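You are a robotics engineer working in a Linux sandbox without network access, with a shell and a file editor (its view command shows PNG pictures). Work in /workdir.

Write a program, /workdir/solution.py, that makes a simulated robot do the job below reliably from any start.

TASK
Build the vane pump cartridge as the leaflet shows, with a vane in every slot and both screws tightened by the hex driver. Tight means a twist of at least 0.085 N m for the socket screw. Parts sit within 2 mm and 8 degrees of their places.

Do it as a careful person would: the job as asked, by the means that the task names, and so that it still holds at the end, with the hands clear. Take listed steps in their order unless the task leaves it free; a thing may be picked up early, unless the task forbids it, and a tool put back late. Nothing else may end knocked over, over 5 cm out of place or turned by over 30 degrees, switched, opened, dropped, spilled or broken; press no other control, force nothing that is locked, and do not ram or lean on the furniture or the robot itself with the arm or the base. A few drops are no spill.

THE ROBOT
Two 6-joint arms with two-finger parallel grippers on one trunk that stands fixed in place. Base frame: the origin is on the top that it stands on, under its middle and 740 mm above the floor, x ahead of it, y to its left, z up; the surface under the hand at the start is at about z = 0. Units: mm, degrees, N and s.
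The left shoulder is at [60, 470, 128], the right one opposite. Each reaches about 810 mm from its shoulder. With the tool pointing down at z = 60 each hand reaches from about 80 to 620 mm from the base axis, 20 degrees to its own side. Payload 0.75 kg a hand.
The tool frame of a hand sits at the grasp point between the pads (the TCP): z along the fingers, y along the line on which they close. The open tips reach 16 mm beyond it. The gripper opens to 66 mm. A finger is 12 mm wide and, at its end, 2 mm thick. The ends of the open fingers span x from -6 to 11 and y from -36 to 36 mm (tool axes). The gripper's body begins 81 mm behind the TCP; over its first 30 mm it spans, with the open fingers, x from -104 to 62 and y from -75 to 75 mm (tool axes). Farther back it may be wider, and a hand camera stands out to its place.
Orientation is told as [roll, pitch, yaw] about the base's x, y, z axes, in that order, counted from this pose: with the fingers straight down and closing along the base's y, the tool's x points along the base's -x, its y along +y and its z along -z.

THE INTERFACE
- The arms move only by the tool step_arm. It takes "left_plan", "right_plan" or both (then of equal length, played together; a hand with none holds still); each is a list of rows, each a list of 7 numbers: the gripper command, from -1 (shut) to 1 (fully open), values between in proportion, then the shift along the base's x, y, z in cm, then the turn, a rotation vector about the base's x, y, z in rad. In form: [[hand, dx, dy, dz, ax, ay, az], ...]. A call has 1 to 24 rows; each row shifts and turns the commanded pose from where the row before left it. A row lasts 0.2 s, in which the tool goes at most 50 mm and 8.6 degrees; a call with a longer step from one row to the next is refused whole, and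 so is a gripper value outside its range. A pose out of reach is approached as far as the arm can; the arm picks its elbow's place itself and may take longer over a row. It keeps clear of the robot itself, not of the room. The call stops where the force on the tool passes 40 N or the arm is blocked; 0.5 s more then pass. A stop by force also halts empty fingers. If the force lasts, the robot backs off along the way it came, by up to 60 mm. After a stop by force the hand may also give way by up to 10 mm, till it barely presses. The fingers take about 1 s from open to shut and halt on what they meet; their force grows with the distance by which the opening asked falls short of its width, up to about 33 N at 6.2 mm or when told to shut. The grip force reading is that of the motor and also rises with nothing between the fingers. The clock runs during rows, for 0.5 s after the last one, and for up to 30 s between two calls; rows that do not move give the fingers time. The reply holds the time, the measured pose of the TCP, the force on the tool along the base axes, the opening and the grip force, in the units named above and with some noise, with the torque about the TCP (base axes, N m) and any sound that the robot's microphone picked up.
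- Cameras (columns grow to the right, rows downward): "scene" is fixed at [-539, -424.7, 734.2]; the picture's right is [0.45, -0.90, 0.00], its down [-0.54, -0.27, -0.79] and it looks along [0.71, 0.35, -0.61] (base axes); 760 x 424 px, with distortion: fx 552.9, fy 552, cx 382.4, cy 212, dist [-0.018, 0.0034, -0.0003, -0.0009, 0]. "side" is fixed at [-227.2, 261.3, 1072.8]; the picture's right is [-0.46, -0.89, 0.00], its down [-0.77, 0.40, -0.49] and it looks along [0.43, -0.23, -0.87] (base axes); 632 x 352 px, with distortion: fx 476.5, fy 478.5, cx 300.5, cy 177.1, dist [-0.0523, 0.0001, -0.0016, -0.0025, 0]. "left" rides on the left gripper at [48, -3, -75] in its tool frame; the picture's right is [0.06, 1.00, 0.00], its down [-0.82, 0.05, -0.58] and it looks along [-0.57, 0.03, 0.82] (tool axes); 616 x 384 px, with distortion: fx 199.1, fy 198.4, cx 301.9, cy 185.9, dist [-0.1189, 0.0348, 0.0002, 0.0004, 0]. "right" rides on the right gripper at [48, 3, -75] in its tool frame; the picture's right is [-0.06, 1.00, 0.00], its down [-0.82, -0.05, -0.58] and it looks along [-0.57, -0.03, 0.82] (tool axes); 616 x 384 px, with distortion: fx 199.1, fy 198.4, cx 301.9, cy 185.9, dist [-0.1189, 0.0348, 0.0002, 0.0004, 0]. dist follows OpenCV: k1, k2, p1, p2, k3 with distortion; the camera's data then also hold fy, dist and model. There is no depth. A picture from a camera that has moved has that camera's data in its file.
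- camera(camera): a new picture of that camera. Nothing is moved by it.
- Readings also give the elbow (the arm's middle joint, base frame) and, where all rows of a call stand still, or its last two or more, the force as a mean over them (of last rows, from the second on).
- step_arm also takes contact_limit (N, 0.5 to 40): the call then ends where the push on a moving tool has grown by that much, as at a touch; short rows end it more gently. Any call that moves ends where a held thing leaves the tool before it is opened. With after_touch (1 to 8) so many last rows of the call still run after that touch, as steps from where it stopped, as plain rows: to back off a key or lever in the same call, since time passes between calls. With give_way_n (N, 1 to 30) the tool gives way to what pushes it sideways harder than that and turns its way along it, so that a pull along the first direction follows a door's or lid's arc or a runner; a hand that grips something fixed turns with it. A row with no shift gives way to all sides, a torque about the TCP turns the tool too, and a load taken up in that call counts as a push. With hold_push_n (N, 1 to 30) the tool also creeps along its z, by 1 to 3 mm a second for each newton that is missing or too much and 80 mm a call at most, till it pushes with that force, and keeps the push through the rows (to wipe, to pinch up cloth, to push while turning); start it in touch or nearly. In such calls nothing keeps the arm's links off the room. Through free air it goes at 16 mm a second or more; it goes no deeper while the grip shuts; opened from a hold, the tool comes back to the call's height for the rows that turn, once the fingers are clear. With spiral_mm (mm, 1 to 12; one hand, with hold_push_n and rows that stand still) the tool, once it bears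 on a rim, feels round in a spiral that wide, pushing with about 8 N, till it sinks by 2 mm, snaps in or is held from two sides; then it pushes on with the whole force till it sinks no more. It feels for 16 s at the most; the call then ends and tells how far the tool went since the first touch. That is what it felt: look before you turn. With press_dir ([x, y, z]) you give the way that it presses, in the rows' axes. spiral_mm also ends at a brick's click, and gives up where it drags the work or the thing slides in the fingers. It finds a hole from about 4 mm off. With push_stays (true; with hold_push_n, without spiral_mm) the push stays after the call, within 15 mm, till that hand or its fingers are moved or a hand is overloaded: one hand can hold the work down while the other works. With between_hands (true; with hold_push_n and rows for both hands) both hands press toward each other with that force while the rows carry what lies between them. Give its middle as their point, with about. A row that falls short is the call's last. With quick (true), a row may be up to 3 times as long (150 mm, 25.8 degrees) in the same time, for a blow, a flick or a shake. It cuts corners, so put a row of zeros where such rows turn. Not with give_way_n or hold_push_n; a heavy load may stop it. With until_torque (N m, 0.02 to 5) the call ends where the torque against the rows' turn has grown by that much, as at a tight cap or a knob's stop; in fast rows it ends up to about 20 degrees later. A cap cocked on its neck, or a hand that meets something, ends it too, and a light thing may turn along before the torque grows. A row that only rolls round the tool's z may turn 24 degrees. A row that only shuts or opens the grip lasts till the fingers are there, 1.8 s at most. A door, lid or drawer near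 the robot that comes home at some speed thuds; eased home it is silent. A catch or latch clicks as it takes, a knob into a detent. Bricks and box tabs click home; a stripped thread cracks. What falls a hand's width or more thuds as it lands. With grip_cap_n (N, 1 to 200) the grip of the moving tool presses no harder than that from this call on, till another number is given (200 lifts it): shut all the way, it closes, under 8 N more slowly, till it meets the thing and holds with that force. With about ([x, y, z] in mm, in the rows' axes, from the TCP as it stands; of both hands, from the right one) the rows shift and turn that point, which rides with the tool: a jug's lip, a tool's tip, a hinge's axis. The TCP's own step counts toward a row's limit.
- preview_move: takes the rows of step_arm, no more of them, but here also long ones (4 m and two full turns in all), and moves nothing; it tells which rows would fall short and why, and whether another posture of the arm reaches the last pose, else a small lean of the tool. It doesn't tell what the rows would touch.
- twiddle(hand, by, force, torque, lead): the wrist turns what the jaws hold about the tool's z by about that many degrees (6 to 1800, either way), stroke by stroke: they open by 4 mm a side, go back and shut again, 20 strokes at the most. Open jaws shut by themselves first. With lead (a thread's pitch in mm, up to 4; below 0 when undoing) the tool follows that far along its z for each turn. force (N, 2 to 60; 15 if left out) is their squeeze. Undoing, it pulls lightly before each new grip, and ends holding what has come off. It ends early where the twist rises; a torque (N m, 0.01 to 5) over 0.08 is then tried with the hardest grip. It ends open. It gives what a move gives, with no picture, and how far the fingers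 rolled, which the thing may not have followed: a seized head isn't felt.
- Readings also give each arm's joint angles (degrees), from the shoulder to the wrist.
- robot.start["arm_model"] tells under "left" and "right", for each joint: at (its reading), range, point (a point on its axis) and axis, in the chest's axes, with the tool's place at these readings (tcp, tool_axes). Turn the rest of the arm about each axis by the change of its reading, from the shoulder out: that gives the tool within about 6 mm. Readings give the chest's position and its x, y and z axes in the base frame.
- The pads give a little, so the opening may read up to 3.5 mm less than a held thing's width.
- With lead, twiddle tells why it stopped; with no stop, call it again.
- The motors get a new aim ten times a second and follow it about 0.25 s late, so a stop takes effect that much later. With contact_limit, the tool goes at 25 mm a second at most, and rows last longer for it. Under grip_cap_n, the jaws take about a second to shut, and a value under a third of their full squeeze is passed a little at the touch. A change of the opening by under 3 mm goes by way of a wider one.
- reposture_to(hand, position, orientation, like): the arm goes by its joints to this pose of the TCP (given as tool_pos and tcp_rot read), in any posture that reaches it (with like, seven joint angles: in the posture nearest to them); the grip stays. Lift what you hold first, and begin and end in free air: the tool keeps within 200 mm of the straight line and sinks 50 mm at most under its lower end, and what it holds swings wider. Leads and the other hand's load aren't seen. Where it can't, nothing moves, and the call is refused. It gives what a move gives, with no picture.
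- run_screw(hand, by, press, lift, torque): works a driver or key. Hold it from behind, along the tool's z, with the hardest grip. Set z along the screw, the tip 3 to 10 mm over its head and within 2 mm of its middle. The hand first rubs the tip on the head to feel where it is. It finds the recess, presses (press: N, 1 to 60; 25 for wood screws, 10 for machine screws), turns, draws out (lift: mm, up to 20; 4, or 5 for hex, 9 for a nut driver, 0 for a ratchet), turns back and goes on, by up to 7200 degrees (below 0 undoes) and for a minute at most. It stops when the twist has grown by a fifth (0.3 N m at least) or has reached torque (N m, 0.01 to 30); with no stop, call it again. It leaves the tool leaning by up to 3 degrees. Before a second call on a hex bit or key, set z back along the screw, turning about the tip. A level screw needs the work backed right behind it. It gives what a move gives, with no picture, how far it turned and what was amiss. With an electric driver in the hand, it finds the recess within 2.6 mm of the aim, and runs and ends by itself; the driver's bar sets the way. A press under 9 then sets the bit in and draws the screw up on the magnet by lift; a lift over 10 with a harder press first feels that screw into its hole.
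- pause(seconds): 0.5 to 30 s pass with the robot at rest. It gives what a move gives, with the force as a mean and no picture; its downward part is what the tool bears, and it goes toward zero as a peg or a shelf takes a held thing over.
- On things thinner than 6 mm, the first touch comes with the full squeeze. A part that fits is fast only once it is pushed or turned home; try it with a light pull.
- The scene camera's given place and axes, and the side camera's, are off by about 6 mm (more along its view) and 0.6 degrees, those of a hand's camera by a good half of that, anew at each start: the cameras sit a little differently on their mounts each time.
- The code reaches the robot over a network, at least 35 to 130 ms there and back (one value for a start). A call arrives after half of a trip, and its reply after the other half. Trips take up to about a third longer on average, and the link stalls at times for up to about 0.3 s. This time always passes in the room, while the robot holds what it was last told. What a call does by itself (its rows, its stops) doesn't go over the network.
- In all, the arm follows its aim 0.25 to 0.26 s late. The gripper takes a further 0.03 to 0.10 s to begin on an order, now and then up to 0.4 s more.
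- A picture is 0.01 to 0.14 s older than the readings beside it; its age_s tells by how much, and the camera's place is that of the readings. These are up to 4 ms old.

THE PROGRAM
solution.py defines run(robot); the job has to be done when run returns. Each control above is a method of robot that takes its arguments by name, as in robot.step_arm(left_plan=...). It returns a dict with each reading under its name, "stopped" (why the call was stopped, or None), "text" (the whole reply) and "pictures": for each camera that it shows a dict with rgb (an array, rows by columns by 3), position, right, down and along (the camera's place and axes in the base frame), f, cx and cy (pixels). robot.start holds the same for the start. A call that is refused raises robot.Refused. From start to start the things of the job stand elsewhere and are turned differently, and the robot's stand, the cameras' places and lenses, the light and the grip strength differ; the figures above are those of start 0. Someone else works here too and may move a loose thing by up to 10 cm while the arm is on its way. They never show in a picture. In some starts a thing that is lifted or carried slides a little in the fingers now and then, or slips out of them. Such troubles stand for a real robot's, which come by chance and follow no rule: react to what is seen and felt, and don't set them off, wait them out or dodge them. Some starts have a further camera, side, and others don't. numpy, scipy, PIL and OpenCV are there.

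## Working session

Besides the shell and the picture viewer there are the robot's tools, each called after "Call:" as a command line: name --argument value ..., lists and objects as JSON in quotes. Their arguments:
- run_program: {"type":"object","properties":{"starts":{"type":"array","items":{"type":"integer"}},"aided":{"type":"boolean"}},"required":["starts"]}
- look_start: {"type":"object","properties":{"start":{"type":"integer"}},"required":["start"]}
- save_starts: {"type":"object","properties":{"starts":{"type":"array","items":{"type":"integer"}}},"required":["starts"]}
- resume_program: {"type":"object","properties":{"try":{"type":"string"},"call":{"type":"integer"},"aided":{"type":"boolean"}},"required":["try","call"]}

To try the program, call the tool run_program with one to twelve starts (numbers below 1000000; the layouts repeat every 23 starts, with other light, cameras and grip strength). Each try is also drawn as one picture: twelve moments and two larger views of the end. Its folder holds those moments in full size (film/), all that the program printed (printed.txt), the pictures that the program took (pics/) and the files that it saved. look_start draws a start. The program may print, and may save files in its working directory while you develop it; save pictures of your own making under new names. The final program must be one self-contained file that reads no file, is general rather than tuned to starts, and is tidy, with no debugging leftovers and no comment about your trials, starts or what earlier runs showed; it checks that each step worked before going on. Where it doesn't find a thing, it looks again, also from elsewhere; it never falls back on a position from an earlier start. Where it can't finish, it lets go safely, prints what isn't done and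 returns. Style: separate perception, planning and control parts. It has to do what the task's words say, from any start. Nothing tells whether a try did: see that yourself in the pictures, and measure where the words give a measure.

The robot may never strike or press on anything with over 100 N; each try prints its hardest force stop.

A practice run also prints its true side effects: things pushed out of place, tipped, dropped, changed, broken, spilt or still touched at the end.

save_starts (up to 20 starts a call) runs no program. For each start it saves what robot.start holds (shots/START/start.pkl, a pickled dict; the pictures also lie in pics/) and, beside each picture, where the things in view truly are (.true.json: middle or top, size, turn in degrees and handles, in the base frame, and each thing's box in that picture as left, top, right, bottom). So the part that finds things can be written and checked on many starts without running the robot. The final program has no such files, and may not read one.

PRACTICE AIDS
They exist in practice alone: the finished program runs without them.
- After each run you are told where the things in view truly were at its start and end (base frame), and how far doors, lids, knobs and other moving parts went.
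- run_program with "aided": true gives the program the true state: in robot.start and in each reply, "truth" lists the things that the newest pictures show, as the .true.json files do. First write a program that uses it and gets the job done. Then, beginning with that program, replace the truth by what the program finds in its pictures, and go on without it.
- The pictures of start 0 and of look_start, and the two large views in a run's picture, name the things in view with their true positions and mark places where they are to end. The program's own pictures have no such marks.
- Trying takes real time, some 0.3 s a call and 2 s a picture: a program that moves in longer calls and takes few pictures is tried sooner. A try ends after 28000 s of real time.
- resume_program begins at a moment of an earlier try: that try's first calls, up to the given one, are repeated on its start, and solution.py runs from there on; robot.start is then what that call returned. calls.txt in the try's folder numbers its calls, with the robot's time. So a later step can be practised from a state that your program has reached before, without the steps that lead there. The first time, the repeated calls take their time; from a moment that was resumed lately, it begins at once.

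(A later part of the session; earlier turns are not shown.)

```bash
cd /workdir && wc -l src/* && cat src/a_head.py src/d_belief.py src/d_search.py
```

```text
   224 src/a_head.py
   151 src/b_shapes.py
   243 src/c_vision.py
    93 src/d_belief.py
   107 src/d_search.py
    90 src/d_w_held.py
   141 src/d_x_bench.py
   152 src/e_plan.py
   188 src/e_z_handling.py
   204 src/f_control.py
   571 src/g_job.py
    62 src/z_dev.py
  2226 total
"""Builds the vane pump cartridge with two arms.

The leaflet's order is: port plate, two pins, rotor, cam ring, ten vanes, top
plate, two screws. The hex driver then tightens the screws and is put back.

PERCEPTION  fits edge models of the parts to the pictures of the hand cameras
            and learns from each fit how far the arms' readings are off.
PLANNING    picks hands, grips and ways that are in reach and clear.
CONTROL     brings the soft arms to a pose by their readings, grips and presses.
THE JOB     takes the steps in order and checks each one before the next.

Lengths are in mm, angles in degrees; a pose is a 4 x 4 matrix.
"""
import itertools
from collections import Counter
from contextlib import suppress
from dataclasses import dataclass, field
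from functools import cached_property, partial

import cv2
import numpy as np
from numpy.linalg import inv, norm
from scipy.linalg import solve_triangular
from scipy.spatial.transform import Rotation


class Trouble(Exception):
    """The job cannot be finished."""


class Setback(Exception):
    """An attempt at a step failed; the step can be tried again."""


class Lost(Setback):
    """The named thing is not where it was."""


class Dropped(Setback):
    """The thing in the hand has left the fingers."""


# ============================================================================
# GEOMETRY
# ============================================================================

DOWN = np.diag([-1.0, 1.0, -1.0, 1.0])  # the tool's axes with the fingers straight down


def frame(position=(0, 0, 0), turn=(0, 0, 0)):
    """The pose with this position and rotation vector."""
    pose = np.eye(4)
    pose[:3, :3] = cv2.Rodrigues(np.radians(np.array(turn, float)))[0]
    pose[:3, 3] = position
    return pose


def upright(x=0.0, y=0.0, z=0.0, yaw=0.0):
    return frame((x, y, z), (0, 0, yaw))


def nudged(pose, step):
    """The pose shifted by step[:3] and turned about its own origin by step[3:], in outer axes."""
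    result = frame(pose[:3, 3] + step[:3], step[3:])
    result[:3, :3] = result[:3, :3] @ pose[:3, :3]
    return result


def step_between(start, end):
    """The step that nudges one pose into the other."""
    turn = Rotation.from_matrix(end[:3, :3] @ start[:3, :3].T).as_rotvec(degrees=True)
    return np.r_[end[:3, 3] - start[:3, 3], turn]


def apart(pose, other, shift, turn):
    """Tells whether two poses differ by more than a level shift or a turn about the vertical."""
    step = step_between(pose, other)
    return norm(step[:2]) > shift or abs(step[5]) > turn


def offset(pose, other):
    """How far two poses of a disc differ in place and in tilt, as a length."""
    return norm((pose - other)[:3, 2:] * (DISC_RADIUS, 1))


def raised(pose, height):
    return upright(z=height) @ pose


def turned(pose, yaw):
    return nudged(pose, np.r_[0, 0, 0, 0, 0, yaw])


def carried(pose, points):
    """Points given in the pose's frame, in the outer frame."""
    return np.asarray(points) @ pose[:3, :3].T + pose[:3, 3]


def polar(radius, angle):
    angle = np.radians(angle)
    return np.stack([radius * np.cos(angle), radius * np.sin(angle)], -1)


def bearing(vector):
    return float(np.degrees(np.arctan2(vector[1], vector[0])))


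def yaw_of(pose):
    return bearing(pose[:, 0])


def flattened(pose):
    """The pose standing upright on the bench."""
    return upright(*pose[:2, 3], 0, yaw_of(pose))


def wrapped(angle, period=360.0):
    return (angle + period / 2) % period - period / 2


def symmetric_range(half, step):
    count = int(half / step)
    return step * np.arange(-count, count + 1)


def box_points(xs, ys, zs, step):
    axes = [np.linspace(low, high, 2 + int((high - low) / step)) for low, high in (xs, ys, zs)]
    points = np.array(list(itertools.product(*axes)))
    return points[((points == points[0]) | (points == points[-1])).any(1)]


def cylinder_points(radius, foot, top):
    return np.vstack([np.c_[polar(radius, np.arange(0, 360, 20)), np.full(18, z)] for z in (foot, top)])


# ============================================================================
# THE PARTS (each in its own frame: origin under its middle, z up)
# ============================================================================

DISC_RADIUS = 42.0
PORT_HEIGHT, SHAFT_RADIUS, SHAFT_TOP = 14.0, 8.0, 32.0
ROTOR_RADIUS, RING_HEIGHT = 23.45, 20.0
BORE_RADIUS, BORE_OVAL = 25.5, 1.5
FLANGE_HEIGHT, HUB_RADIUS, HUB_TOP = 10.0, 17.75, 23.0
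RING_TOP = PORT_HEIGHT + RING_HEIGHT
STACK_TOP = RING_TOP + FLANGE_HEIGHT
PIN_HOLES = polar(34.3, np.array([45.0, 225.0]))
SCREW_HOLES = polar(34.3, np.array([120.0, 300.0]))
SLOT_ANGLES = 36.0 * np.arange(10)

PIN_RADIUS, PIN_LENGTH = 4.0, 40.0
VANE_WIDTH, VANE_THICKNESS, VANE_HEIGHT = 11.0, 3.0, 20.0
SCREW_LENGTH, SHANK_LENGTH, SHANK_RADIUS, HEAD_RADIUS = 42.0, 36.0, 3.0, 5.0
DRIVER_LENGTH, BIT_LENGTH, BIT_RADIUS, HANDLE_RADIUS = 134.0, 62.0, 2.8, 12.0

SOCKET_FLOOR = 4.0  # pins, vanes, screws and the driver stand this high in their holes
TRAY_SIZE, BLOCK_SIZE = (170.0, 72.0, 10.0), (210.0, 45.0, 18.0)
VANE_SOCKETS = [upright(34.0 * i, y, SOCKET_FLOOR, 90) for y in (-21, 21) for i in range(-2, 3)]
PIN_SOCKETS = [upright(x, 0, SOCKET_FLOOR) for x in (-85, -47)]
SCREW_SOCKETS = [upright(x, 0, SOCKET_FLOOR) for x in (-9, 29)]
DRIVER_SOCKET = upright(85, 0, SOCKET_FLOOR)
COLLAR_RADIUS, COLLAR_TOP = 8.4, 34.0

BODIES = {  # convex pieces that hold each part
    "port plate": [cylinder_points(DISC_RADIUS + 0.7, 0, PORT_HEIGHT)],
    "pin": [cylinder_points(PIN_RADIUS, 0, PIN_LENGTH)],
    "rotor": [cylinder_points(ROTOR_RADIUS + 0.5, 0, RING_HEIGHT)],
    "cam ring": [cylinder_points(DISC_RADIUS + 0.7, 0, RING_HEIGHT)],
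    "vane": [box_points((-VANE_WIDTH / 2, VANE_WIDTH / 2), (-VANE_THICKNESS / 2, VANE_THICKNESS / 2),
                        (0, VANE_HEIGHT), 30)],
    "top plate": [cylinder_points(DISC_RADIUS + 0.7, 0, FLANGE_HEIGHT),
                  cylinder_points(HUB_RADIUS, FLANGE_HEIGHT, HUB_TOP)],
    "screw": [cylinder_points(SHANK_RADIUS, 0, SHANK_LENGTH),
              cylinder_points(HEAD_RADIUS, SHANK_LENGTH, SCREW_LENGTH)],
    "hex driver": [cylinder_points(BIT_RADIUS, 0, BIT_LENGTH),
                   cylinder_points(HANDLE_RADIUS, BIT_LENGTH + 4, DRIVER_LENGTH)],
}


# ============================================================================
# THE ARMS' KINEMATICS
# ============================================================================

SHOULDERS = {"left": np.array([60.0, 470.0, 128.0]), "right": np.array([60.0, -470.0, 128.0])}
UPPER_ARM, ELBOW_OFFSET, FOREARM, HAND_LENGTH = 305.94, 11.31, 300.0, 200.0
JOINT_LOW = np.array([-175.0, -104.0, 2.0, -175.0, -105.0, -175.0])
JOINT_HIGH = np.array([175.0, 70.0, 178.0, 175.0, 126.0, 175.0])
TIP_X, TIP_Z = 3.4, 16.0  # the middle of the fingertips in the tool frame


def wrist_of(tool):
    return tool[:3, 3] - HAND_LENGTH * tool[:3, 2]


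def joint_angles(side, tool):
    """Waist, shoulder, elbow, forearm roll, wrist pitch and wrist roll for a tool pose."""
    wrist = wrist_of(tool) - SHOULDERS[side]
    span = norm(wrist)
    at_shoulder, at_elbow = np.degrees(np.arccos(np.clip(
        [(UPPER_ARM ** 2 + span ** 2 - FOREARM ** 2) / (2 * UPPER_ARM * span),
         (UPPER_ARM ** 2 + FOREARM ** 2 - span ** 2) / (2 * UPPER_ARM * FOREARM)], -1, 1)))
    waist = bearing(wrist)
    shoulder = bearing((wrist[2], norm(wrist[:2]))) - at_shoulder - ELBOW_OFFSET
    elbow = 180 - at_elbow + ELBOW_OFFSET
    hand = (upright(yaw=waist) @ frame(turn=(0, shoulder + elbow - 90, 0))).T @ tool
    return np.array([waist, shoulder, elbow, bearing((-hand[2, 2], hand[1, 2])),
                     bearing((hand[0, 2], norm(hand[1:3, 2]))), bearing((-hand[0, 0], hand[0, 1]))])


def by_turns(centres, axes, point):
    """How a pose at the point is nudged by a degree about each of the axes, as columns."""
    axes = axes / norm(axes, axis=1, keepdims=True)
    return np.c_[np.radians(np.cross(axes, point - centres)), axes].T


def joint_jacobian(side, tool, point):
    waist, shoulder = joint_angles(side, tool)[:2]
    upper = upright(*SHOULDERS[side], waist) @ frame(turn=(0, shoulder + ELBOW_OFFSET, 0))
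    elbow, wrist = carried(upper, (0, 0, UPPER_ARM)), wrist_of(tool)
    axes = np.array([(0, 0, 1), upper[:3, 1], upper[:3, 1], wrist - elbow,
                     np.cross(wrist - elbow, tool[:3, 2]), tool[:3, 2]])
    return by_turns(np.array([SHOULDERS[side], SHOULDERS[side], elbow, wrist, wrist, wrist]), axes, point)


# ============================================================================
# PERCEPTION: WHERE THINGS LIE BY AN ARM'S READINGS
# ============================================================================

JOINT_ERROR = np.array([0.6, 0.7, 0.9, 1.5, 2.0, 2.5])  # lasting offsets of the joints' readings
JOINT_WANDER = np.array([0.08, 0.2, 0.25, 0.25, 0.3, 0.3])  # offsets that change with the posture
POSTURE_SCALE = np.array([40.0, 20.0, 30.0, 25.0, 30.0, 120.0])
TOOL_ERROR = np.array([1.0, 1.0, 1.0, 0.6, 0.6, 0.6])
JOINT_PLAY = np.array([0.04, 0.06, 0.08, 0.22, 0.22, 0.15])  # offsets that change with each long move
LOAD_ERROR = np.array([0.02, 0.3, 0.4, 0.3, 0.4, 0.05])  # further offsets under a heavy part
SIGHTING_NOISE = np.array([0.12, 0.12, 0.25, 0.2, 0.2, 0.12])


@dataclass(eq=False)
class Place:
    """A thing's rough pose; doubt is the variance of its position and of its turn so far.

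    It stands flat on the bench, unless it has fallen.
    """
    pose: np.ndarray
    doubt: np.ndarray = field(default_factory=lambda: np.square([15.0, 6.0]))
    fallen: bool = False

    def loosen(self, shift, turn):
        self.doubt = self.doubt + np.square([shift, turn])


@dataclass
class Stance:
    """An arm at a pose, the heavy part that it holds, and the count of its long moves."""
    side: str
    tool: np.ndarray
    load: str
    visit: int


class Sighting:
    """A place as an arm in some stance reads it; with no stance, the place itself."""

    def __init__(self, stance, place):
        self.stance, self.place, self.doubt = stance, place, place.doubt
        if stance:
            tool, point = stance.tool, place.pose[:3, 3]
            self.angles = joint_angles(stance.side, tool)
            self.by_joint = joint_jacobian(stance.side, tool, point)
            self.by_tool = TOOL_ERROR * np.c_[np.vstack([tool[:3, :3], np.zeros((3, 3))]),
                                              by_turns(tool[:3, 3], tool[:3, :3].T, point)]

    def covariance(self, other):
        result, mine, theirs = np.zeros((6, 6)), self.stance, other.stance
        if mine and theirs and mine.side == theirs.side:
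            alike = np.exp(-0.5 * np.sum(((self.angles - other.angles) / POSTURE_SCALE) ** 2))
            same_load = mine.load is not None and mine.load == theirs.load
            variance = (JOINT_ERROR ** 2 + alike * JOINT_WANDER ** 2 + same_load * LOAD_ERROR ** 2
                        + (mine.visit == theirs.visit) * JOINT_PLAY ** 2)
            result += (self.by_joint * variance) @ other.by_joint.T + self.by_tool @ other.by_tool.T
        if self.place is other.place:
            variance = np.repeat(np.minimum(self.doubt, other.doubt), 3)
            if not self.place.fallen:
                variance[2:5] = 0.1, 0.02, 0.02
            result += np.diag(variance)
        return result


class Belief:
    """A Gaussian process over all sightings: the arms' errors and the things' places together."""

    def __init__(self):
        self.sightings = []
        self.factor = np.zeros((0, 0))  # Cholesky factor of the sightings' covariance
        self.whitened = np.zeros(0)

    def _condition(self, sighting):
        links = np.zeros((0, 6))
        if self.sightings:
            cross = np.vstack([old.covariance(sighting) for old in self.sightings])
            links = solve_triangular(self.factor, cross, lower=True, check_finite=False)
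        return links, links.T @ self.whitened, sighting.covariance(sighting) - links.T @ links

    def expect(self, sighting):
        """The thing's pose as that arm reads it in that posture, and the covariance of it."""
        _, mean, covariance = self._condition(sighting)
        return nudged(sighting.place.pose, mean), covariance + np.diag(SIGHTING_NOISE ** 2)

    def learn(self, sighting, fit):
        links, mean, covariance = self._condition(sighting)
        surprise = step_between(sighting.place.pose, fit.pose) + fit.step - mean
        corner = np.linalg.cholesky(covariance + np.diag(SIGHTING_NOISE ** 2) + inv(fit.weight))
        self.factor = np.block([[self.factor, np.zeros_like(links)], [links.T, corner]])
        self.whitened = np.r_[self.whitened, solve_triangular(corner, surprise, lower=True)]
        self.sightings.append(sighting)


# ============================================================================
# PERCEPTION: FINDING THINGS ANYWHERE ON THE BENCH
# ============================================================================

BENCH_X, BENCH_Y = (-180.0, 420.0), (-480.0, 480.0)
BLUE, STEEL, BRASS, ORANGE = (-9, -0.45), (-0.4, 0.12), (0.1, 9), (0.45, 9)  # ranges of tint


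def patch_ring(radius, z):
    return arc(radius, z)[::4, :3]


def patch_rows(length, y, z):
    return np.array(list(itertools.product(np.linspace(8 - length / 2, length / 2 - 8, 7), (-y, y), [z])))


@dataclass
class Looks:
    """How a thing looks: its edges, its radius, the turn after which it looks the same
    again, and patches (points, range of tint)."""
    shape: Shape
    size: float
    period: float
    patches: list

    def tint_share(self, picture, pose, shifts=(0, 0, 0)):
        """The share of the patches' visible points that have their tint, for each shift."""
        right = shown = 0
        for points, (low, high) in self.patches:
            where = picture.index(picture.project(carried(pose, points) + np.reshape(shifts, (-1, 1, 3))))
            tint, free = picture.tint[where], picture.free[where]
            right, shown = right + (free * (tint > low) * (tint < high)).sum(1), shown + free.sum(1)
        return right / (shown + 1)

    def guesses(self, picture, pose, shifts):
        """The best (score, shifted pose), in a list that is empty if the tints are wrong everywhere."""
        tints = self.tint_share(picture, pose, shifts)
        shifts, tints = shifts[tints > 0.4], tints[tints > 0.4]
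        if not len(shifts):
            return []
        scores = picture.match(self.shape, pose, shifts, slack=4, most=70) * (1 + tints)
        return [(scores.max(), frame(shifts[scores.argmax()]) @ pose)]

    def merit(self, picture, fit):
        return fit.hits / (fit.shown + 40) * (0.5 + 0.5 * self.tint_share(picture, fit.pose)[0])


def distinct(guesses, count, spacing):
    """The best of the (score, pose) guesses that lie apart."""
    chosen = []
    for score, pose in sorted(guesses, key=lambda guess: -guess[0]):
        if len(chosen) < count and all(offset(pose, other) > spacing for _, other in chosen):
            chosen.append((score, pose))
    return chosen


def rough_poses(picture, looks, taken):
    """The most promising poses of a standing thing in a picture, away from the taken spots."""
    tile = 60.0
    shifts = np.array(list(itertools.product(*[symmetric_range(tile / 2, 4)] * 2, [0])))
    turns = np.arange(0, looks.period, 6 if looks.size > DISC_RADIUS else looks.period / 3)
    guesses = []
    for x, y in itertools.product(np.arange(*BENCH_X, tile) + tile / 2, np.arange(*BENCH_Y, tile) + tile / 2):
        if norm(picture.camera[:2, 3] - (x, y)) > max(1.15 * picture.camera[2, 3], 220):
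            continue
        near = shifts[picture.shows(shifts + (x, y, 10))]
        for spot in taken:
            near = near[norm(near[:, :2] + (x, y) - spot, axis=1) > DISC_RADIUS]
        for turn in turns if len(near) else ():
            guesses += looks.guesses(picture, upright(x, y, 0, turn), near)
    return distinct(guesses, 2, 30)


def rightly_turned(picture, looks, fit, covariance):
    """A disc's rim fits at any turn; this is the fit at the turn where its holes agree too."""
    start = best_turn(picture, looks.shape, fit.pose, looks.period / 2)[1].pose
    return refine(picture, looks.shape, start, covariance, start, (3, 2, 1.5, 1.5))


def best_of(looks, rough, spread):
    """The best fit that one of the rough (picture, pose) leads to, as (merit, picture, fit)."""
    covariance = np.diag([*spread, 3 if looks.size > DISC_RADIUS else looks.period / 6]) ** 2
    found = [(0.0, None, None)]
    for picture, pose in rough:
        fits = [locate(picture, looks.shape, turned(pose, turn), covariance, looks.size)
                for turn in np.arange(0, looks.period, 180)]
        if looks.size <= DISC_RADIUS:
            fits.append(rightly_turned(picture, looks, fits[0], covariance))
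        found += [(looks.merit(picture, fit), picture, fit) for fit in fits]
    return max(found, key=lambda candidate: candidate[0])


def find_standing(pictures, looks, taken):
    rough = sorted(((score, picture, pose) for picture in pictures
                    for score, pose in rough_poses(picture, looks, taken)), key=lambda guess: -guess[0])
    return best_of(looks, [guess[1:] for guess in rough[:6]], (3, 3, 6, 2.5, 2.5))


def find_fallen(picture, looks, spot):
    """Seeks a disc near a spot, where it may lie on other things or lean against them."""
    shifts = np.array(list(itertools.product(*[symmetric_range(66, 4)] * 2, range(0, 49, 12))))
    tilts = [(0, 0)] + [polar(lean, way) for lean in (15, 30) for way in range(0, 360, 900 // lean)]
    guesses = [guess for tilt in tilts for turn in np.arange(3) * looks.period / 3
               for guess in looks.guesses(picture, frame((*spot, 0), (*tilt, 0)) @ upright(yaw=turn), shifts)]
    return best_of(looks, [(picture, pose) for _, pose in distinct(guesses, 14, 8)], (3, 3, 10, 10, 10))
```

```bash
cd /workdir && cat src/g_job.py
```

```text
# ============================================================================
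# THE JOB
# ============================================================================

LEAFLET = [("pin", 2), ("rotor", 1), ("cam ring", 1), ("vane", 10), ("top plate", 1), ("screw", 2)]
COVERS = ("cam ring", "top plate")  # these hide the cartridge from the hand that fits them
ATTEMPTS = 8
HOVER = 4.5
DITHER = [polar(0.5 * np.sqrt(max(0, k - 1)), 137.5 * k) for k in range(10)]  # shifts for one try after another
MOST_STROKES = 45
DRIVER_PUSH = 5.0  # N
LOOSE_FLOOR = PORT_HEIGHT + SCREW_LENGTH - 1.5  # the height of the bit's tip, pressed into a loose screw
TIGHT_FLOOR = LOOSE_FLOOR - 5.0
THREAD_TURN = 360 * (LOOSE_FLOOR - TIGHT_FLOOR)  # the thread's pitch is 1 mm
TIGHT_LAG = 1.1  # the wrist trails by this much more than in free air under about 0.18 N m


class Job:
    def __init__(self, robot):
        self.link = Link(robot)
        self.arms = {side: Arm(self.link, side) for side in SHOULDERS}
        self.bench = Bench()
        self.place_of_work = None
        self.missing = []  # things to look for before going on
        self.balked = Counter()  # failed tries at the step in hand, by grip
        self.rolled = [0.0, 0.0]  # how far the driver has turned on each screw
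        self.free_lag = 0.0  # by how much the driver's wrist trails in free air

    # ---- seeing ------------------------------------------------------------

    @staticmethod
    def picture(arm, measure_rod=False):
        """A new picture with the hand masked; it also tells how the hand holds its load."""
        picture = Picture(arm.shoot(), arm.tool @ arm.mount, arm.stance(arm.tool))
        held = arm.held
        picture.hide_fingers(arm.tool, arm.opening + (3 if held and held.name == "hex driver" else 0))
        if held:
            pose = None
            if held.name in DISC_SIZES:
                pose = held_disc(picture, held.name, held.pose)
            elif held.name == "hex driver" and measure_rod:
                pose = held_driver(picture, held.pose)
            if pose is not None:
                held.pose = pose
            picture.held = dict(vars(held))  # dev
            hide_held(picture, held.name, held.pose)
        return picture

    def look(self, arm, name, measure_rod=False):
        """Gives a new picture and the thing's pose in it, or None where it does not show."""
        picture = self.picture(arm, measure_rod)
        before = self.bench.pose(name)
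        fit = self.bench.track(picture, name)
        if fit is None:
            return None
        if apart(before, self.bench.pose(name), 25, 12):
            raise Setback(f"the {name} has been moved")
        if name == "port plate" and self.bench.built["rotor"] and not self.bench.built["top plate"]:
            self.bench.track_spin(picture, fit.pose)
        return picture, fit.pose

    def sights(self, arm, name, views, measure_rod=False):
        """Goes through views, given in a thing's frame and easy ones first; yields those that show it."""
        self.bench.places[name].loosen(0.7, 0.7)
        planner, pose, loaded = Planner(self.bench, name), self.bench.pose(name), bool(arm.stance(arm.tool).load)
        tightness = [planner.tightness(arm.side, pose @ view, arm.body, loaded) for view in views]
        seen = None
        for number in np.argsort(tightness, kind="stable")[:3]:
            if seen and tightness[number] > 0.02:
                break
            for _ in range(3):
                goal = self.goal(arm, name, views[number])
                if norm((goal - arm.tool)[:3, 3]) > 160 or abs(goal - arm.tool)[2, 3] > 70:
                    self.travel(arm, raised(goal, 14))
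                arm.settle(goal, 2.5, 3)
                seen = self.look(arm, name, measure_rod)
                if not seen or not apart(goal, self.goal(arm, name, views[number]), 6, 3):
                    break
            if seen:
                yield seen

    def sight(self, arm, name, views, wanted=1, measure_rod=False):
        """Looks at a thing till it has shown in enough of the views."""
        if not list(itertools.islice(self.sights(arm, name, views, measure_rod), wanted)):
            raise Lost(name)

    def view_from(self, arm, pose):
        self.travel(arm, pose)
        if not arm.held and arm.opening < FULL_OPENING - 2:
            arm.grip(FULL_OPENING)
        return self.picture(arm)

    def calibrate(self):
        """Finds where each camera sits on its hand."""
        for arm in self.arms.values():
            arm.follow([in_reach(arm.side, raised(arm.aim, max(0, 225 - arm.aim[2, 3]))), survey_poses(arm.side)[0]])
        for arm in self.arms.values():
            for pose in survey_poses(arm.side):
                self.travel(arm, pose)
                shots = []
                for opening in (FULL_OPENING, 20):
                    arm.grip(opening)
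                    shots.append((arm.shoot(), arm.opening))
                mount = fit_mount(arm.side, shots)
                if mount is not None:
                    arm.mount = mount
                    break
            else:
                raise Trouble(f"the {arm.side} camera does not show its fingers")

    def survey(self, names=THINGS):
        """Looks over the whole bench for things, and again from elsewhere for those not found."""
        for second_round in (False, True):
            pictures = [self.view_from(arm, pose) for arm in self.arms.values()
                        for pose in survey_poses(arm.side, second_round)]
            names = [name for name in names if not self.bench.find(pictures, name)]
            if not names:
                return
        raise Trouble(f"the {names[0]} is nowhere to be seen")

    def search(self, name):
        """Looks for a thing from above its last place, then all over the bench."""
        pose = self.bench.pose(name)
        arm = self.holder() or self.arms[nearest_side(pose)]
        planner, views = Planner(self.bench), search_poses(arm.side, pose, self.bench.has_fallen(name))
        for view in sorted(views, key=lambda view: planner.tightness(arm.side, view, hand_points(FULL_OPENING)))[:2]:
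            if self.bench.find([self.view_from(arm, view)], name):
                return
        if self.bench.has_fallen(name):
            self.bench.places[name] = Place(flattened(pose))
        self.survey([name])

    # ---- moving ------------------------------------------------------------

    def holder(self):
        return next((arm for arm in self.arms.values() if arm.held), None)

    def park(self, arm):
        if abs(arm.tool[1, 3]) < 320 or arm.tool[2, 3] < 190:
            self.move(arm, rest_pose(arm.side))

    def move(self, arm, goal):
        sag = 7 if arm.stance(goal).load else 0
        arm.follow([raised(pose, sag) for pose in Planner(self.bench).way(arm.side, arm.tool, goal, arm.body)])

    def travel(self, arm, goal):
        """Moves an arm, once the other one is out of its way."""
        for other in self.arms.values():
            if other is not arm:
                self.park(other)
        self.move(arm, goal)

    def goal(self, arm, name, local):
        """What the arm must read to stand at a pose that is given in a thing's frame."""
        tool = self.bench.places[name].pose @ local
        for _ in range(2):
            tool = self.bench.expect(arm.stance(tool), name)[0] @ local
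        return tool

    def costs(self, arm, name, options, opening, taken=None):
        """How awkward each tool pose, given in a thing's frame, is for the arm."""
        planner, body, pose = Planner(self.bench, name, taken), hand_points(opening), self.bench.pose(name)
        return np.array([planner.cost(arm.side, pose @ local, body)
                         + 0.01 * abs(swing(arm.side, arm.tool, pose @ local))
                         + (view_cost(local) if name == "port plate" else 0) for local in options])

    # ---- taking and putting --------------------------------------------------

    def choose_grip(self, kind, source, socket, later_seats):
        """The handiest arm and grip for taking a part, and for fitting it in one of its seats."""
        handling = HANDLING[kind]
        grips, options = handling.grips + handling.spare_grips, []
        for arm in self.arms.values():
            costs = self.costs(arm, source, [socket @ grip for grip in grips], handling.opening)
            costs += 25 * (arm.side != nearest_side(self.bench.pose(source)))
            costs[len(handling.grips):] += 12
            for number, (cost, grip) in enumerate(zip(costs, grips)):
                if later_seats and cost < NO_WAY:
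                    ends = [raised(seat, handling.mouth - handling.plunge) @ grip for seat in later_seats]
                    cost += self.costs(arm, "port plate", ends, handling.opening, kind).min()
                options.append((cost + 15 * self.balked[kind, arm.side, number], arm.side, number))
        cost, side, number = min(options)
        say(' TAKE', kind, side, number, round(cost))  # dev
        if cost >= NO_WAY:
            raise Trouble(f"the {kind} is out of reach")
        self.balked[kind, side, number] += 1
        return self.arms[side], grips[number]

    def grasp(self, kind, source, socket, later_seats=()):
        """Shuts the fingers of a hand on a part that stands at a pose in a thing; gives that arm."""
        handling = HANDLING[kind]
        arm, grip = self.choose_grip(kind, source, socket, later_seats)
        clear = handling.height - carried(grip, (TIP_X, 0, TIP_Z))[2]
        view = raised(socket @ grip, clear + 10)
        arm.asked_opening = max(handling.opening, 50)
        self.travel(arm, self.goal(arm, source, raised(view, 14)))
        self.sight(arm, source, [view, shifted(raised(view, 20), 25, 0)])
        arm.asked_opening = handling.opening
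        lined_up = arm.settle(self.goal(arm, source, raised(view, -6)), 1.0, 4)
        goal = self.goal(arm, source, socket @ grip)
        if lined_up or not apart(arm.tool, self.goal(arm, source, raised(view, -6)), 3, 3):
            arm.settle(goal, 0.6, 12)
        if norm(step_between(arm.tool, goal)[:3]) < 3.5:
            arm.grip(0)
        say('  gripped', arm.opening, arm.reading('grip_force'), step_between(goal, arm.tool))  # dev
        self.bench.places[source].loosen(1.5, 1.5)
        if arm.asked_opening or not handling.widths[0] < arm.opening < handling.widths[1]:
            arm.grip(handling.opening)
            arm.rise(clear + 20)
            raise Setback(f"the fingers missed the {kind}")
        slip = step_between(inv(grip), inv(arm.tool) @ goal @ inv(grip)) * (1, 0, 1, 0, 1, 0)
        arm.held = Held(kind, nudged(inv(grip), slip), arm.opening,
                        self.bench.homes[kind] if kind == source else socket)
        self.balked.clear()
        return arm

    def take(self, kind, later_seats=()):
        """Picks up a part, unless a hand holds it already; gives the arm that holds it."""
        if self.holder():
            return self.holder()
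        if kind in DISC_SIZES:
            arm = self.grasp(kind, kind, np.eye(4), later_seats)
            del self.bench.places[kind]
            arm.rise(20, 6)
            return arm
        arm = self.grasp(kind, STOCKED_IN[kind], self.bench.stock[kind][0])
        try:
            arm.rise(HANDLING[kind].drawn + 20, 6)
        except Dropped as dropped:
            raise Setback(f"the {kind} did not come out of its block") from dropped
        self.bench.stock[kind].pop(0)
        return arm

    @staticmethod
    def let_go(arm, kind):
        handling = HANDLING[kind]
        arm.grip(min(handling.opening, arm.opening + 10))
        arm.rise(handling.height - carried(handling.grips[0], (0, 0, TIP_Z))[2] + 32)
        arm.grip(FULL_OPENING)

    def insert(self, arm, target, options):
        """Leads the held part into the handiest of its seats and lets go; gives that seat."""
        kind, handling = arm.held.name, HANDLING[arm.held.name]
        mouth, plunge = ((handling.mouth, handling.plunge) if target == "port plate"
                         else (handling.drawn, handling.drawn - 1))
        costs = self.costs(arm, target, [raised(seat, mouth - plunge) @ inv(arm.held.pose) for seat in options],
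                           handling.opening)
        say(' INSERT', kind, round(costs.min()))  # dev
        if costs.min() >= NO_WAY:
            raise Trouble(f"the place for the {kind} is out of reach")
        seat = options[costs.argmin()]

        def above(height, back=0.0, aside=0.0):
            return shifted(raised(seat, mouth + height) @ inv(arm.held.pose), back, aside)

        self.travel(arm, self.goal(arm, target, above(26)))
        sabotage(self, arm, kind)  # dev
        for shift in DITHER[:7]:
            if kind in COVERS:
                self.sight(arm, target, [above(24, *way) for way in side_views(arm.held.pose)], wanted=2)
                arm.settle(self.goal(arm, target, above(18)), 2.5, 3)
            else:
                if kind == "hex driver":
                    self.sight(arm, target, [above(20, 20)], measure_rod=True)
                self.sight(arm, target, [above(10), above(20, 40)])
            goal = upright(*shift) @ self.goal(arm, target, above(HOVER))
            goal = upright(*BIAS.pop(kind, (0, 0))) @ goal  # dev
            lined_up = arm.settle(goal, 0.45, 14) or not apart(goal @ arm.held.pose, arm.tool @ arm.held.pose, 1.5, 2)
            way, hover = arm.tool[2, 3] - goal[2, 3] + HOVER + plunge, arm.aim
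            self.bench.places[target].loosen(1.5, 2)
            if lined_up and arm.lower(way, handling.overdrive) > way - 3 and self.hangs_level(arm):
                self.let_go(arm, kind)
                return seat
            say('  MISSED', kind, lined_up)  # dev
            note(self.picture(arm), [], 'missed')  # dev
            arm.rise(hover[2, 3] + 20 - arm.aim[2, 3])
            if kind in DISC_SIZES and arm.held.is_awry:
                break
        if kind in DISC_SIZES:
            self.put_back()
        raise Setback(f"the {kind} does not go in")

    def hangs_level(self, arm):
        """Tells that a disc has not tipped in the fingers, as it does when it lands on a pin."""
        if arm.held.name not in COVERS:
            return True
        before = arm.held.pose
        self.picture(arm)
        change = step_between(before, arm.held.pose)
        return arm.held.measured and norm(change[3:5]) < 4 and change[2] > -3

    def set_down(self, arm, spot):
        """Stands the held disc on the bench."""
        kind, grip = arm.held.name, inv(arm.held.pose)
        self.travel(arm, raised(spot, 30) @ grip)
        self.bench.places[kind] = Place(spot, np.square([6.0, 4.0]))
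        arm.settle(self.goal(arm, kind, raised(grip, 20)), 2.5, 3)
        arm.lower(45, HANDLING[kind].overdrive)
        self.let_go(arm, kind)
        self.sight(arm, kind, [raised(grip, 45)])

    def put_back(self):
        """Returns what a hand holds to where it was taken from."""
        arm = self.holder()
        if arm and arm.held.name in DISC_SIZES:
            self.set_down(arm, arm.held.origin)
        elif arm:
            kind, socket = arm.held.name, arm.held.origin
            turns = (0, 180) if kind == "vane" else ALL_ROUND
            self.insert(arm, STOCKED_IN[kind], [socket @ upright(yaw=turn) for turn in turns])
            self.bench.stock[kind].insert(0, socket)

    def place_plate(self):
        """Stands the port plate where both arms can work on it."""
        self.put_back()
        spot = work_spot(self.bench)
        say(' spot', self.bench.pose('port plate')[:2, 3], spot[:2, 3])  # dev
        if apart(spot, self.bench.pose("port plate"), 1, 1):
            arm = self.take("port plate")
            planner, grip = Planner(self.bench), inv(arm.held.pose)
            self.set_down(arm, min((spot, turned(spot, 180)),
                                   key=lambda pose: planner.cost(arm.side, pose @ grip, arm.body)
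                                   + 0.1 * abs(swing(arm.side, arm.tool, pose @ grip))))
        self.place_of_work = self.bench.pose("port plate")

    def slide(self, name, kind, sockets, spot):
        """Slides a thing to a spot by one of the parts that stand in it."""
        pose, planner = self.bench.pose(name), Planner(self.bench, name)
        say(' SLIDE', name, step_between(pose, spot))  # dev
        socket = min(sockets, key=lambda socket: 0.05 * abs(socket[0, 3]) + sum(
            taking_cost(planner, nearest_side(pose), kind, end @ socket) for end in (pose, spot)))
        arm = self.grasp(kind, name, socket)
        local, arm.held = socket @ inv(arm.held.pose), None
        start = self.goal(arm, name, local)
        self.bench.places[name] = Place(spot, np.square([8.0, 10.0]))
        end = nudged(arm.aim, step_between(start, self.goal(arm, name, local)))
        arm.play(glide(arm.side, raised(arm.aim, -2), raised(end, -2), 4))
        self.let_go(arm, kind)
        self.sight(arm, name, [raised(local, 40)])

    def ready_cartridge(self):
        """Draws the cartridge back to the place of work if it has been moved from there."""
        built, pose = self.bench.built, self.bench.pose("port plate")
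        turn = wrapped(yaw_of(self.place_of_work) - yaw_of(pose), 180) if built["top plate"] else 0
        spot = upright(*self.place_of_work[:3, 3], yaw_of(pose) + turn)
        if apart(spot, pose, 30, 25):
            self.put_back()
            if built["top plate"]:
                self.slide("port plate", "top plate", built["top plate"], spot)
            elif built["rotor"]:
                leading = min(built["pin"], key=lambda seat: norm((pose @ seat - spot)[:2, 3]))
                self.slide("port plate", "pin", [raised(leading, 6)], spot)
            else:
                self.slide("port plate", "port plate", [np.eye(4)], spot)

    def ready_tray(self):
        """Brings the vane block where a hand has room over it, and home again with its last vane."""
        home, pose, stock = self.bench.homes["vane block"], self.bench.pose("vane block"), self.bench.stock["vane"]
        planner, side = Planner(self.bench, "vane block"), nearest_side(pose)
        stock.sort(key=lambda socket: -taking_cost(planner, side, "vane", home @ socket))
        urge = 15 * max(0, sum(self.balked.values()) - 1)
        if len(stock) == 1 and apart(home, pose, 30, 20):
            self.slide("vane block", "vane", stock, home)
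        elif taking_cost(planner, side, "vane", pose @ stock[0]) + urge > 14:
            spot = tray_spot(self.bench, urge)
            if apart(spot, pose, 1, 1):
                self.slide("vane block", "vane", stock, spot)

    # ---- building ------------------------------------------------------------

    def fit_part(self, kind, number):
        bench = self.bench
        if len(bench.built[kind]) <= number:
            options = seats(bench, kind, number)
            if bench.has_fallen(kind) and offset(bench.pose(kind), bench.pose("port plate") @ options[0]) < 5:
                del bench.places[kind]
                bench.built[kind].append(options[0])
            else:
                self.ready_cartridge()
                if kind == "vane" and not self.holder():
                    self.ready_tray()
                arm = self.take(kind, options)
                bench.built[kind].append(self.insert(arm, "port plate", seats(bench, kind, number)))
        self.inspect(kind)

    def inspect(self, kind):
        """Checks by eye that the parts of a kind sit in their seats; one that does not is pressed home."""
        bench, plate = self.bench, None
        arm = min(self.arms.values(), key=lambda arm: norm((arm.tool - bench.pose("port plate"))[:3, 3]))
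        doubtful = range(len(bench.built[kind]))
        for pressed in (False, True):
            for picture, plate in self.sights(arm, "port plate", inspection_views(bench, arm.tool)):
                doubtful = [number for number in doubtful
                            if not shows_at(picture, kind, plate @ seats(bench, kind, number)[0])]
                if kind in DOUBT and not pressed: doubtful = [len(bench.built[kind]) - 1]  # dev
                if not doubtful:
                    return
                say('  DOUBT', kind, doubtful)  # dev
            if not pressed:
                self.press_home(arm, kind, seats(bench, kind, doubtful[-1])[0])
        raise Lost("port plate") if plate is None else Trouble(f"a {kind} is not in its seat")

    def press_home(self, arm, kind, seat):
        """Presses a part down with the shut fingertips."""
        arm.grip(0)
        for point in press_points(kind):
            options = [seat @ point @ grip for grip in grip_poses(0, range(0, 360, 90))]
            local = options[self.costs(arm, "port plate", options, 0).argmin()]
            self.travel(arm, self.goal(arm, "port plate", raised(local, 44)))
            arm.settle(self.goal(arm, "port plate", raised(local, 30)), 1.0)
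            arm.lower(32, 5)
            arm.rise(46)
        arm.grip(FULL_OPENING)

    # ---- tightening ----------------------------------------------------------

    def stroke_start(self, arm, number):
        """The tool's yaw on the cartridge that leaves the wrist a long way to roll, and a good view."""
        hole, plate = SCREW_HOLES[number], self.bench.pose("port plate")
        planner, body = Planner(self.bench, "port plate"), hand_points(arm.opening)
        tools = {yaw: plate @ upright(*hole, STACK_TOP + 5, yaw) @ DOWN @ frame(-arm.held.pose[:3, 3])
                 for yaw in range(0, 360, 15)}
        free = {yaw: joint_room(arm.side, tool) > 12 and planner.room(tool, body) > 12 for yaw, tool in tools.items()}

        def length(yaw):
            return 15 * (sum(1 for _ in itertools.takewhile(free.get, (yaw - np.arange(0, 316, 15)) % 360)) - 1)

        yaw = max((yaw for yaw in tools if abs(wrapped(yaw - bearing(hole))) < 100), key=length)
        return yaw, length(yaw)

    def stroke(self, arm, number, length, lowest):
        """Presses the bit into the screw and turns it; tells whether the screw stood against that.

        It ends early if the tool sinks under lowest, as it does when the bit slips off the head.
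        """
        arm.push(DRIVER_PUSH)
        zs = [arm.tool[:3, 3]] * 2; lags = [(0, 0)]  # dev
        done, lag = 0, 0.0
        while done < length and lag < TIGHT_LAG and arm.tool[2, 3] > lowest:
            near_seat = self.rolled[number] > THREAD_TURN - 120
            angle = min(length - done, 6 if lag > TIGHT_LAG / 2 else 14 if near_seat else 74)
            lag = arm.roll(angle, hold_push_n=DRIVER_PUSH) - self.free_lag
            lags.append((lag, arm.reading('ft_torque')[2])); zs.append(arm.tool[:3, 3])  # dev
            done += angle
            self.rolled[number] += angle
        say('  STROKE', self.rolled[number], arm.held.pose[:3, 3].round(1), 'dz', (np.array(zs)[1:, 2] - zs[0][2]).round(1)[[0, len(zs) // 2 - 1, -1]], 'lag', np.array(lags)[-4:].T.round(2).tolist(), screws())  # dev
        arm.roll(-2 - 5 * np.clip(lag, 0, 3))
        return lag >= TIGHT_LAG

    def tighten(self, number):
        """Turns a screw down, stroke by stroke, till it lies low and has twice stood against the wrist."""
        self.ready_cartridge()
        arm = self.take("hex driver")
        hole = SCREW_HOLES[number]
        yaw, length = self.stroke_start(arm, number)

        def bit_at(height, aside=0.0):
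            tip = upright(*polar(norm(hole) + aside, bearing(hole)), height, yaw)
            return tip @ DOWN @ frame(-arm.held.pose[:3, 3])

        floor, trim, stands, misses = LOOSE_FLOOR, np.zeros(2), 0, 0
        self.travel(arm, self.goal(arm, "port plate", bit_at(floor + 30, DRIVER_ASIDE)))
        arm.renew_command()
        self.free_lag = np.mean([arm.roll(14) for _ in range(4)])
        arm.roll(-56)
        say(' TIGHTEN', number, yaw, length, 'free %.2f' % self.free_lag)  # dev
        for _ in range(MOST_STROKES):
            arm.visit += 1
            self.sight(arm, "port plate", [bit_at(floor + 22, DRIVER_ASIDE)], measure_rod=True)
            if arm.held.is_awry:
                self.put_back()
                raise Setback("the driver has shifted in the fingers")
            if misses or self.rolled[number] + length > THREAD_TURN:
                self.sight(arm, "port plate", [bit_at(floor + 12)])
            shift = DITHER[misses % len(DITHER)]
            goal = upright(*trim + shift) @ self.goal(arm, "port plate", bit_at(floor + 8))
            arm.settle(goal, 0.5, 14)
            start_roll = joint_angles(arm.side, arm.sent)[5]
            stood = self.stroke(arm, number, length, goal[2, 3] - 8 - 4.5)
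            reached = floor + 8 + arm.tool[2, 3] - goal[2, 3]
            say('   reached %.1f' % reached, step_between(goal, arm.tool)[:2], 'misses', misses, 'floor %.1f' % floor)  # dev
            arm.draw_back(max(20, floor + 20 - reached))
            arm.roll(start_roll - joint_angles(arm.side, arm.sent)[5])
            self.bench.places["port plate"].loosen(*((2, 3) if stood else (0.5, 0.5)))
            if stood or floor - 2.2 < reached < floor + 1.8:
                stands = stands + 1 if stood and reached < LOOSE_FLOOR - 2 else 0
                trim, misses = trim + shift / 2, 0
            else:
                misses += 1
            floor = np.clip(floor + np.clip(reached - floor, -1.5, 0.7), TIGHT_FLOOR, LOOSE_FLOOR)
            if stands == 2:
                return
        raise Trouble("a screw does not get tight")

    def return_driver(self):
        self.put_back()
        pose = self.bench.pose("screw block")
        arm = self.arms[nearest_side(pose)]
        for view in search_poses(arm.side, pose, False)[:3]:
            picture = self.view_from(arm, view)
            fit = self.bench.track(picture, "screw block")
            if fit and shows_at(picture, "hex driver", fit.pose @ DRIVER_SOCKET):
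                return
        raise Trouble("the driver does not show in its holder")

    # ---- the whole -----------------------------------------------------------

    def steps(self):
        return ([("find the cameras' places", self.calibrate), ("find the parts", self.survey),
                 ("stand the port plate in reach", self.place_plate)]
                + [(f"fit {kind} {number + 1} of {count}", partial(self.fit_part, kind, number))
                   for kind, count in LEAFLET for number in range(count)]
                + [(f"tighten screw {number + 1}", partial(self.tighten, number)) for number in range(2)]
                + [("put the driver back", self.return_driver), ("bring the hands clear", self.withdraw)])

    def persist(self, step):
        """Does a step, starting it afresh after each setback."""
        reason = None
        for _ in range(ATTEMPTS):
            try:
                while self.missing:
                    self.search(self.missing[0])
                    self.missing.pop(0)
                return step()
            except Dropped as dropped:
                say('  DROPPED', dropped)  # dev
                kind, pose = dropped.args
                reason = f"the {kind} slipped out of the fingers"
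                if kind not in DISC_SIZES:
                    raise Trouble(reason) from dropped
                self.bench.places[kind] = Place(flattened(pose), fallen=True)
                self.missing.append(kind)
            except Lost as lost:
                say('  LOST', lost)  # dev
                reason = f"the {lost} does not show where it was found"
                self.missing.append(str(lost))
            except Setback as setback:
                say('  SETBACK', setback)  # dev
                reason = str(setback)
        raise Trouble(reason)

    def withdraw(self):
        for arm in self.arms.values():
            self.park(arm)

    def lay_down(self):
        """Lowers what a hand still holds till it is borne, and lets go of it there."""
        arm = self.holder()
        if arm:
            arm.lower(arm.tool[2, 3], HANDLING[arm.held.name].overdrive)
            self.let_go(arm, arm.held.name)

    def give_up(self):
        for step in (self.put_back, self.lay_down, self.withdraw):
            with suppress(Trouble, Setback):
                step()


def run(robot):
    job = Job(robot)
    steps = job.steps()
    for number, (_, step) in enumerate(steps):
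        try:
            job.persist(step)
        except Trouble as trouble:
            print(f"Stopped: {trouble}. Not done: {'; '.join(words for words, _ in steps[number:])}.")
            job.give_up()
            return
    print("The cartridge is built, both screws are tight and the driver is back in its holder.")
```

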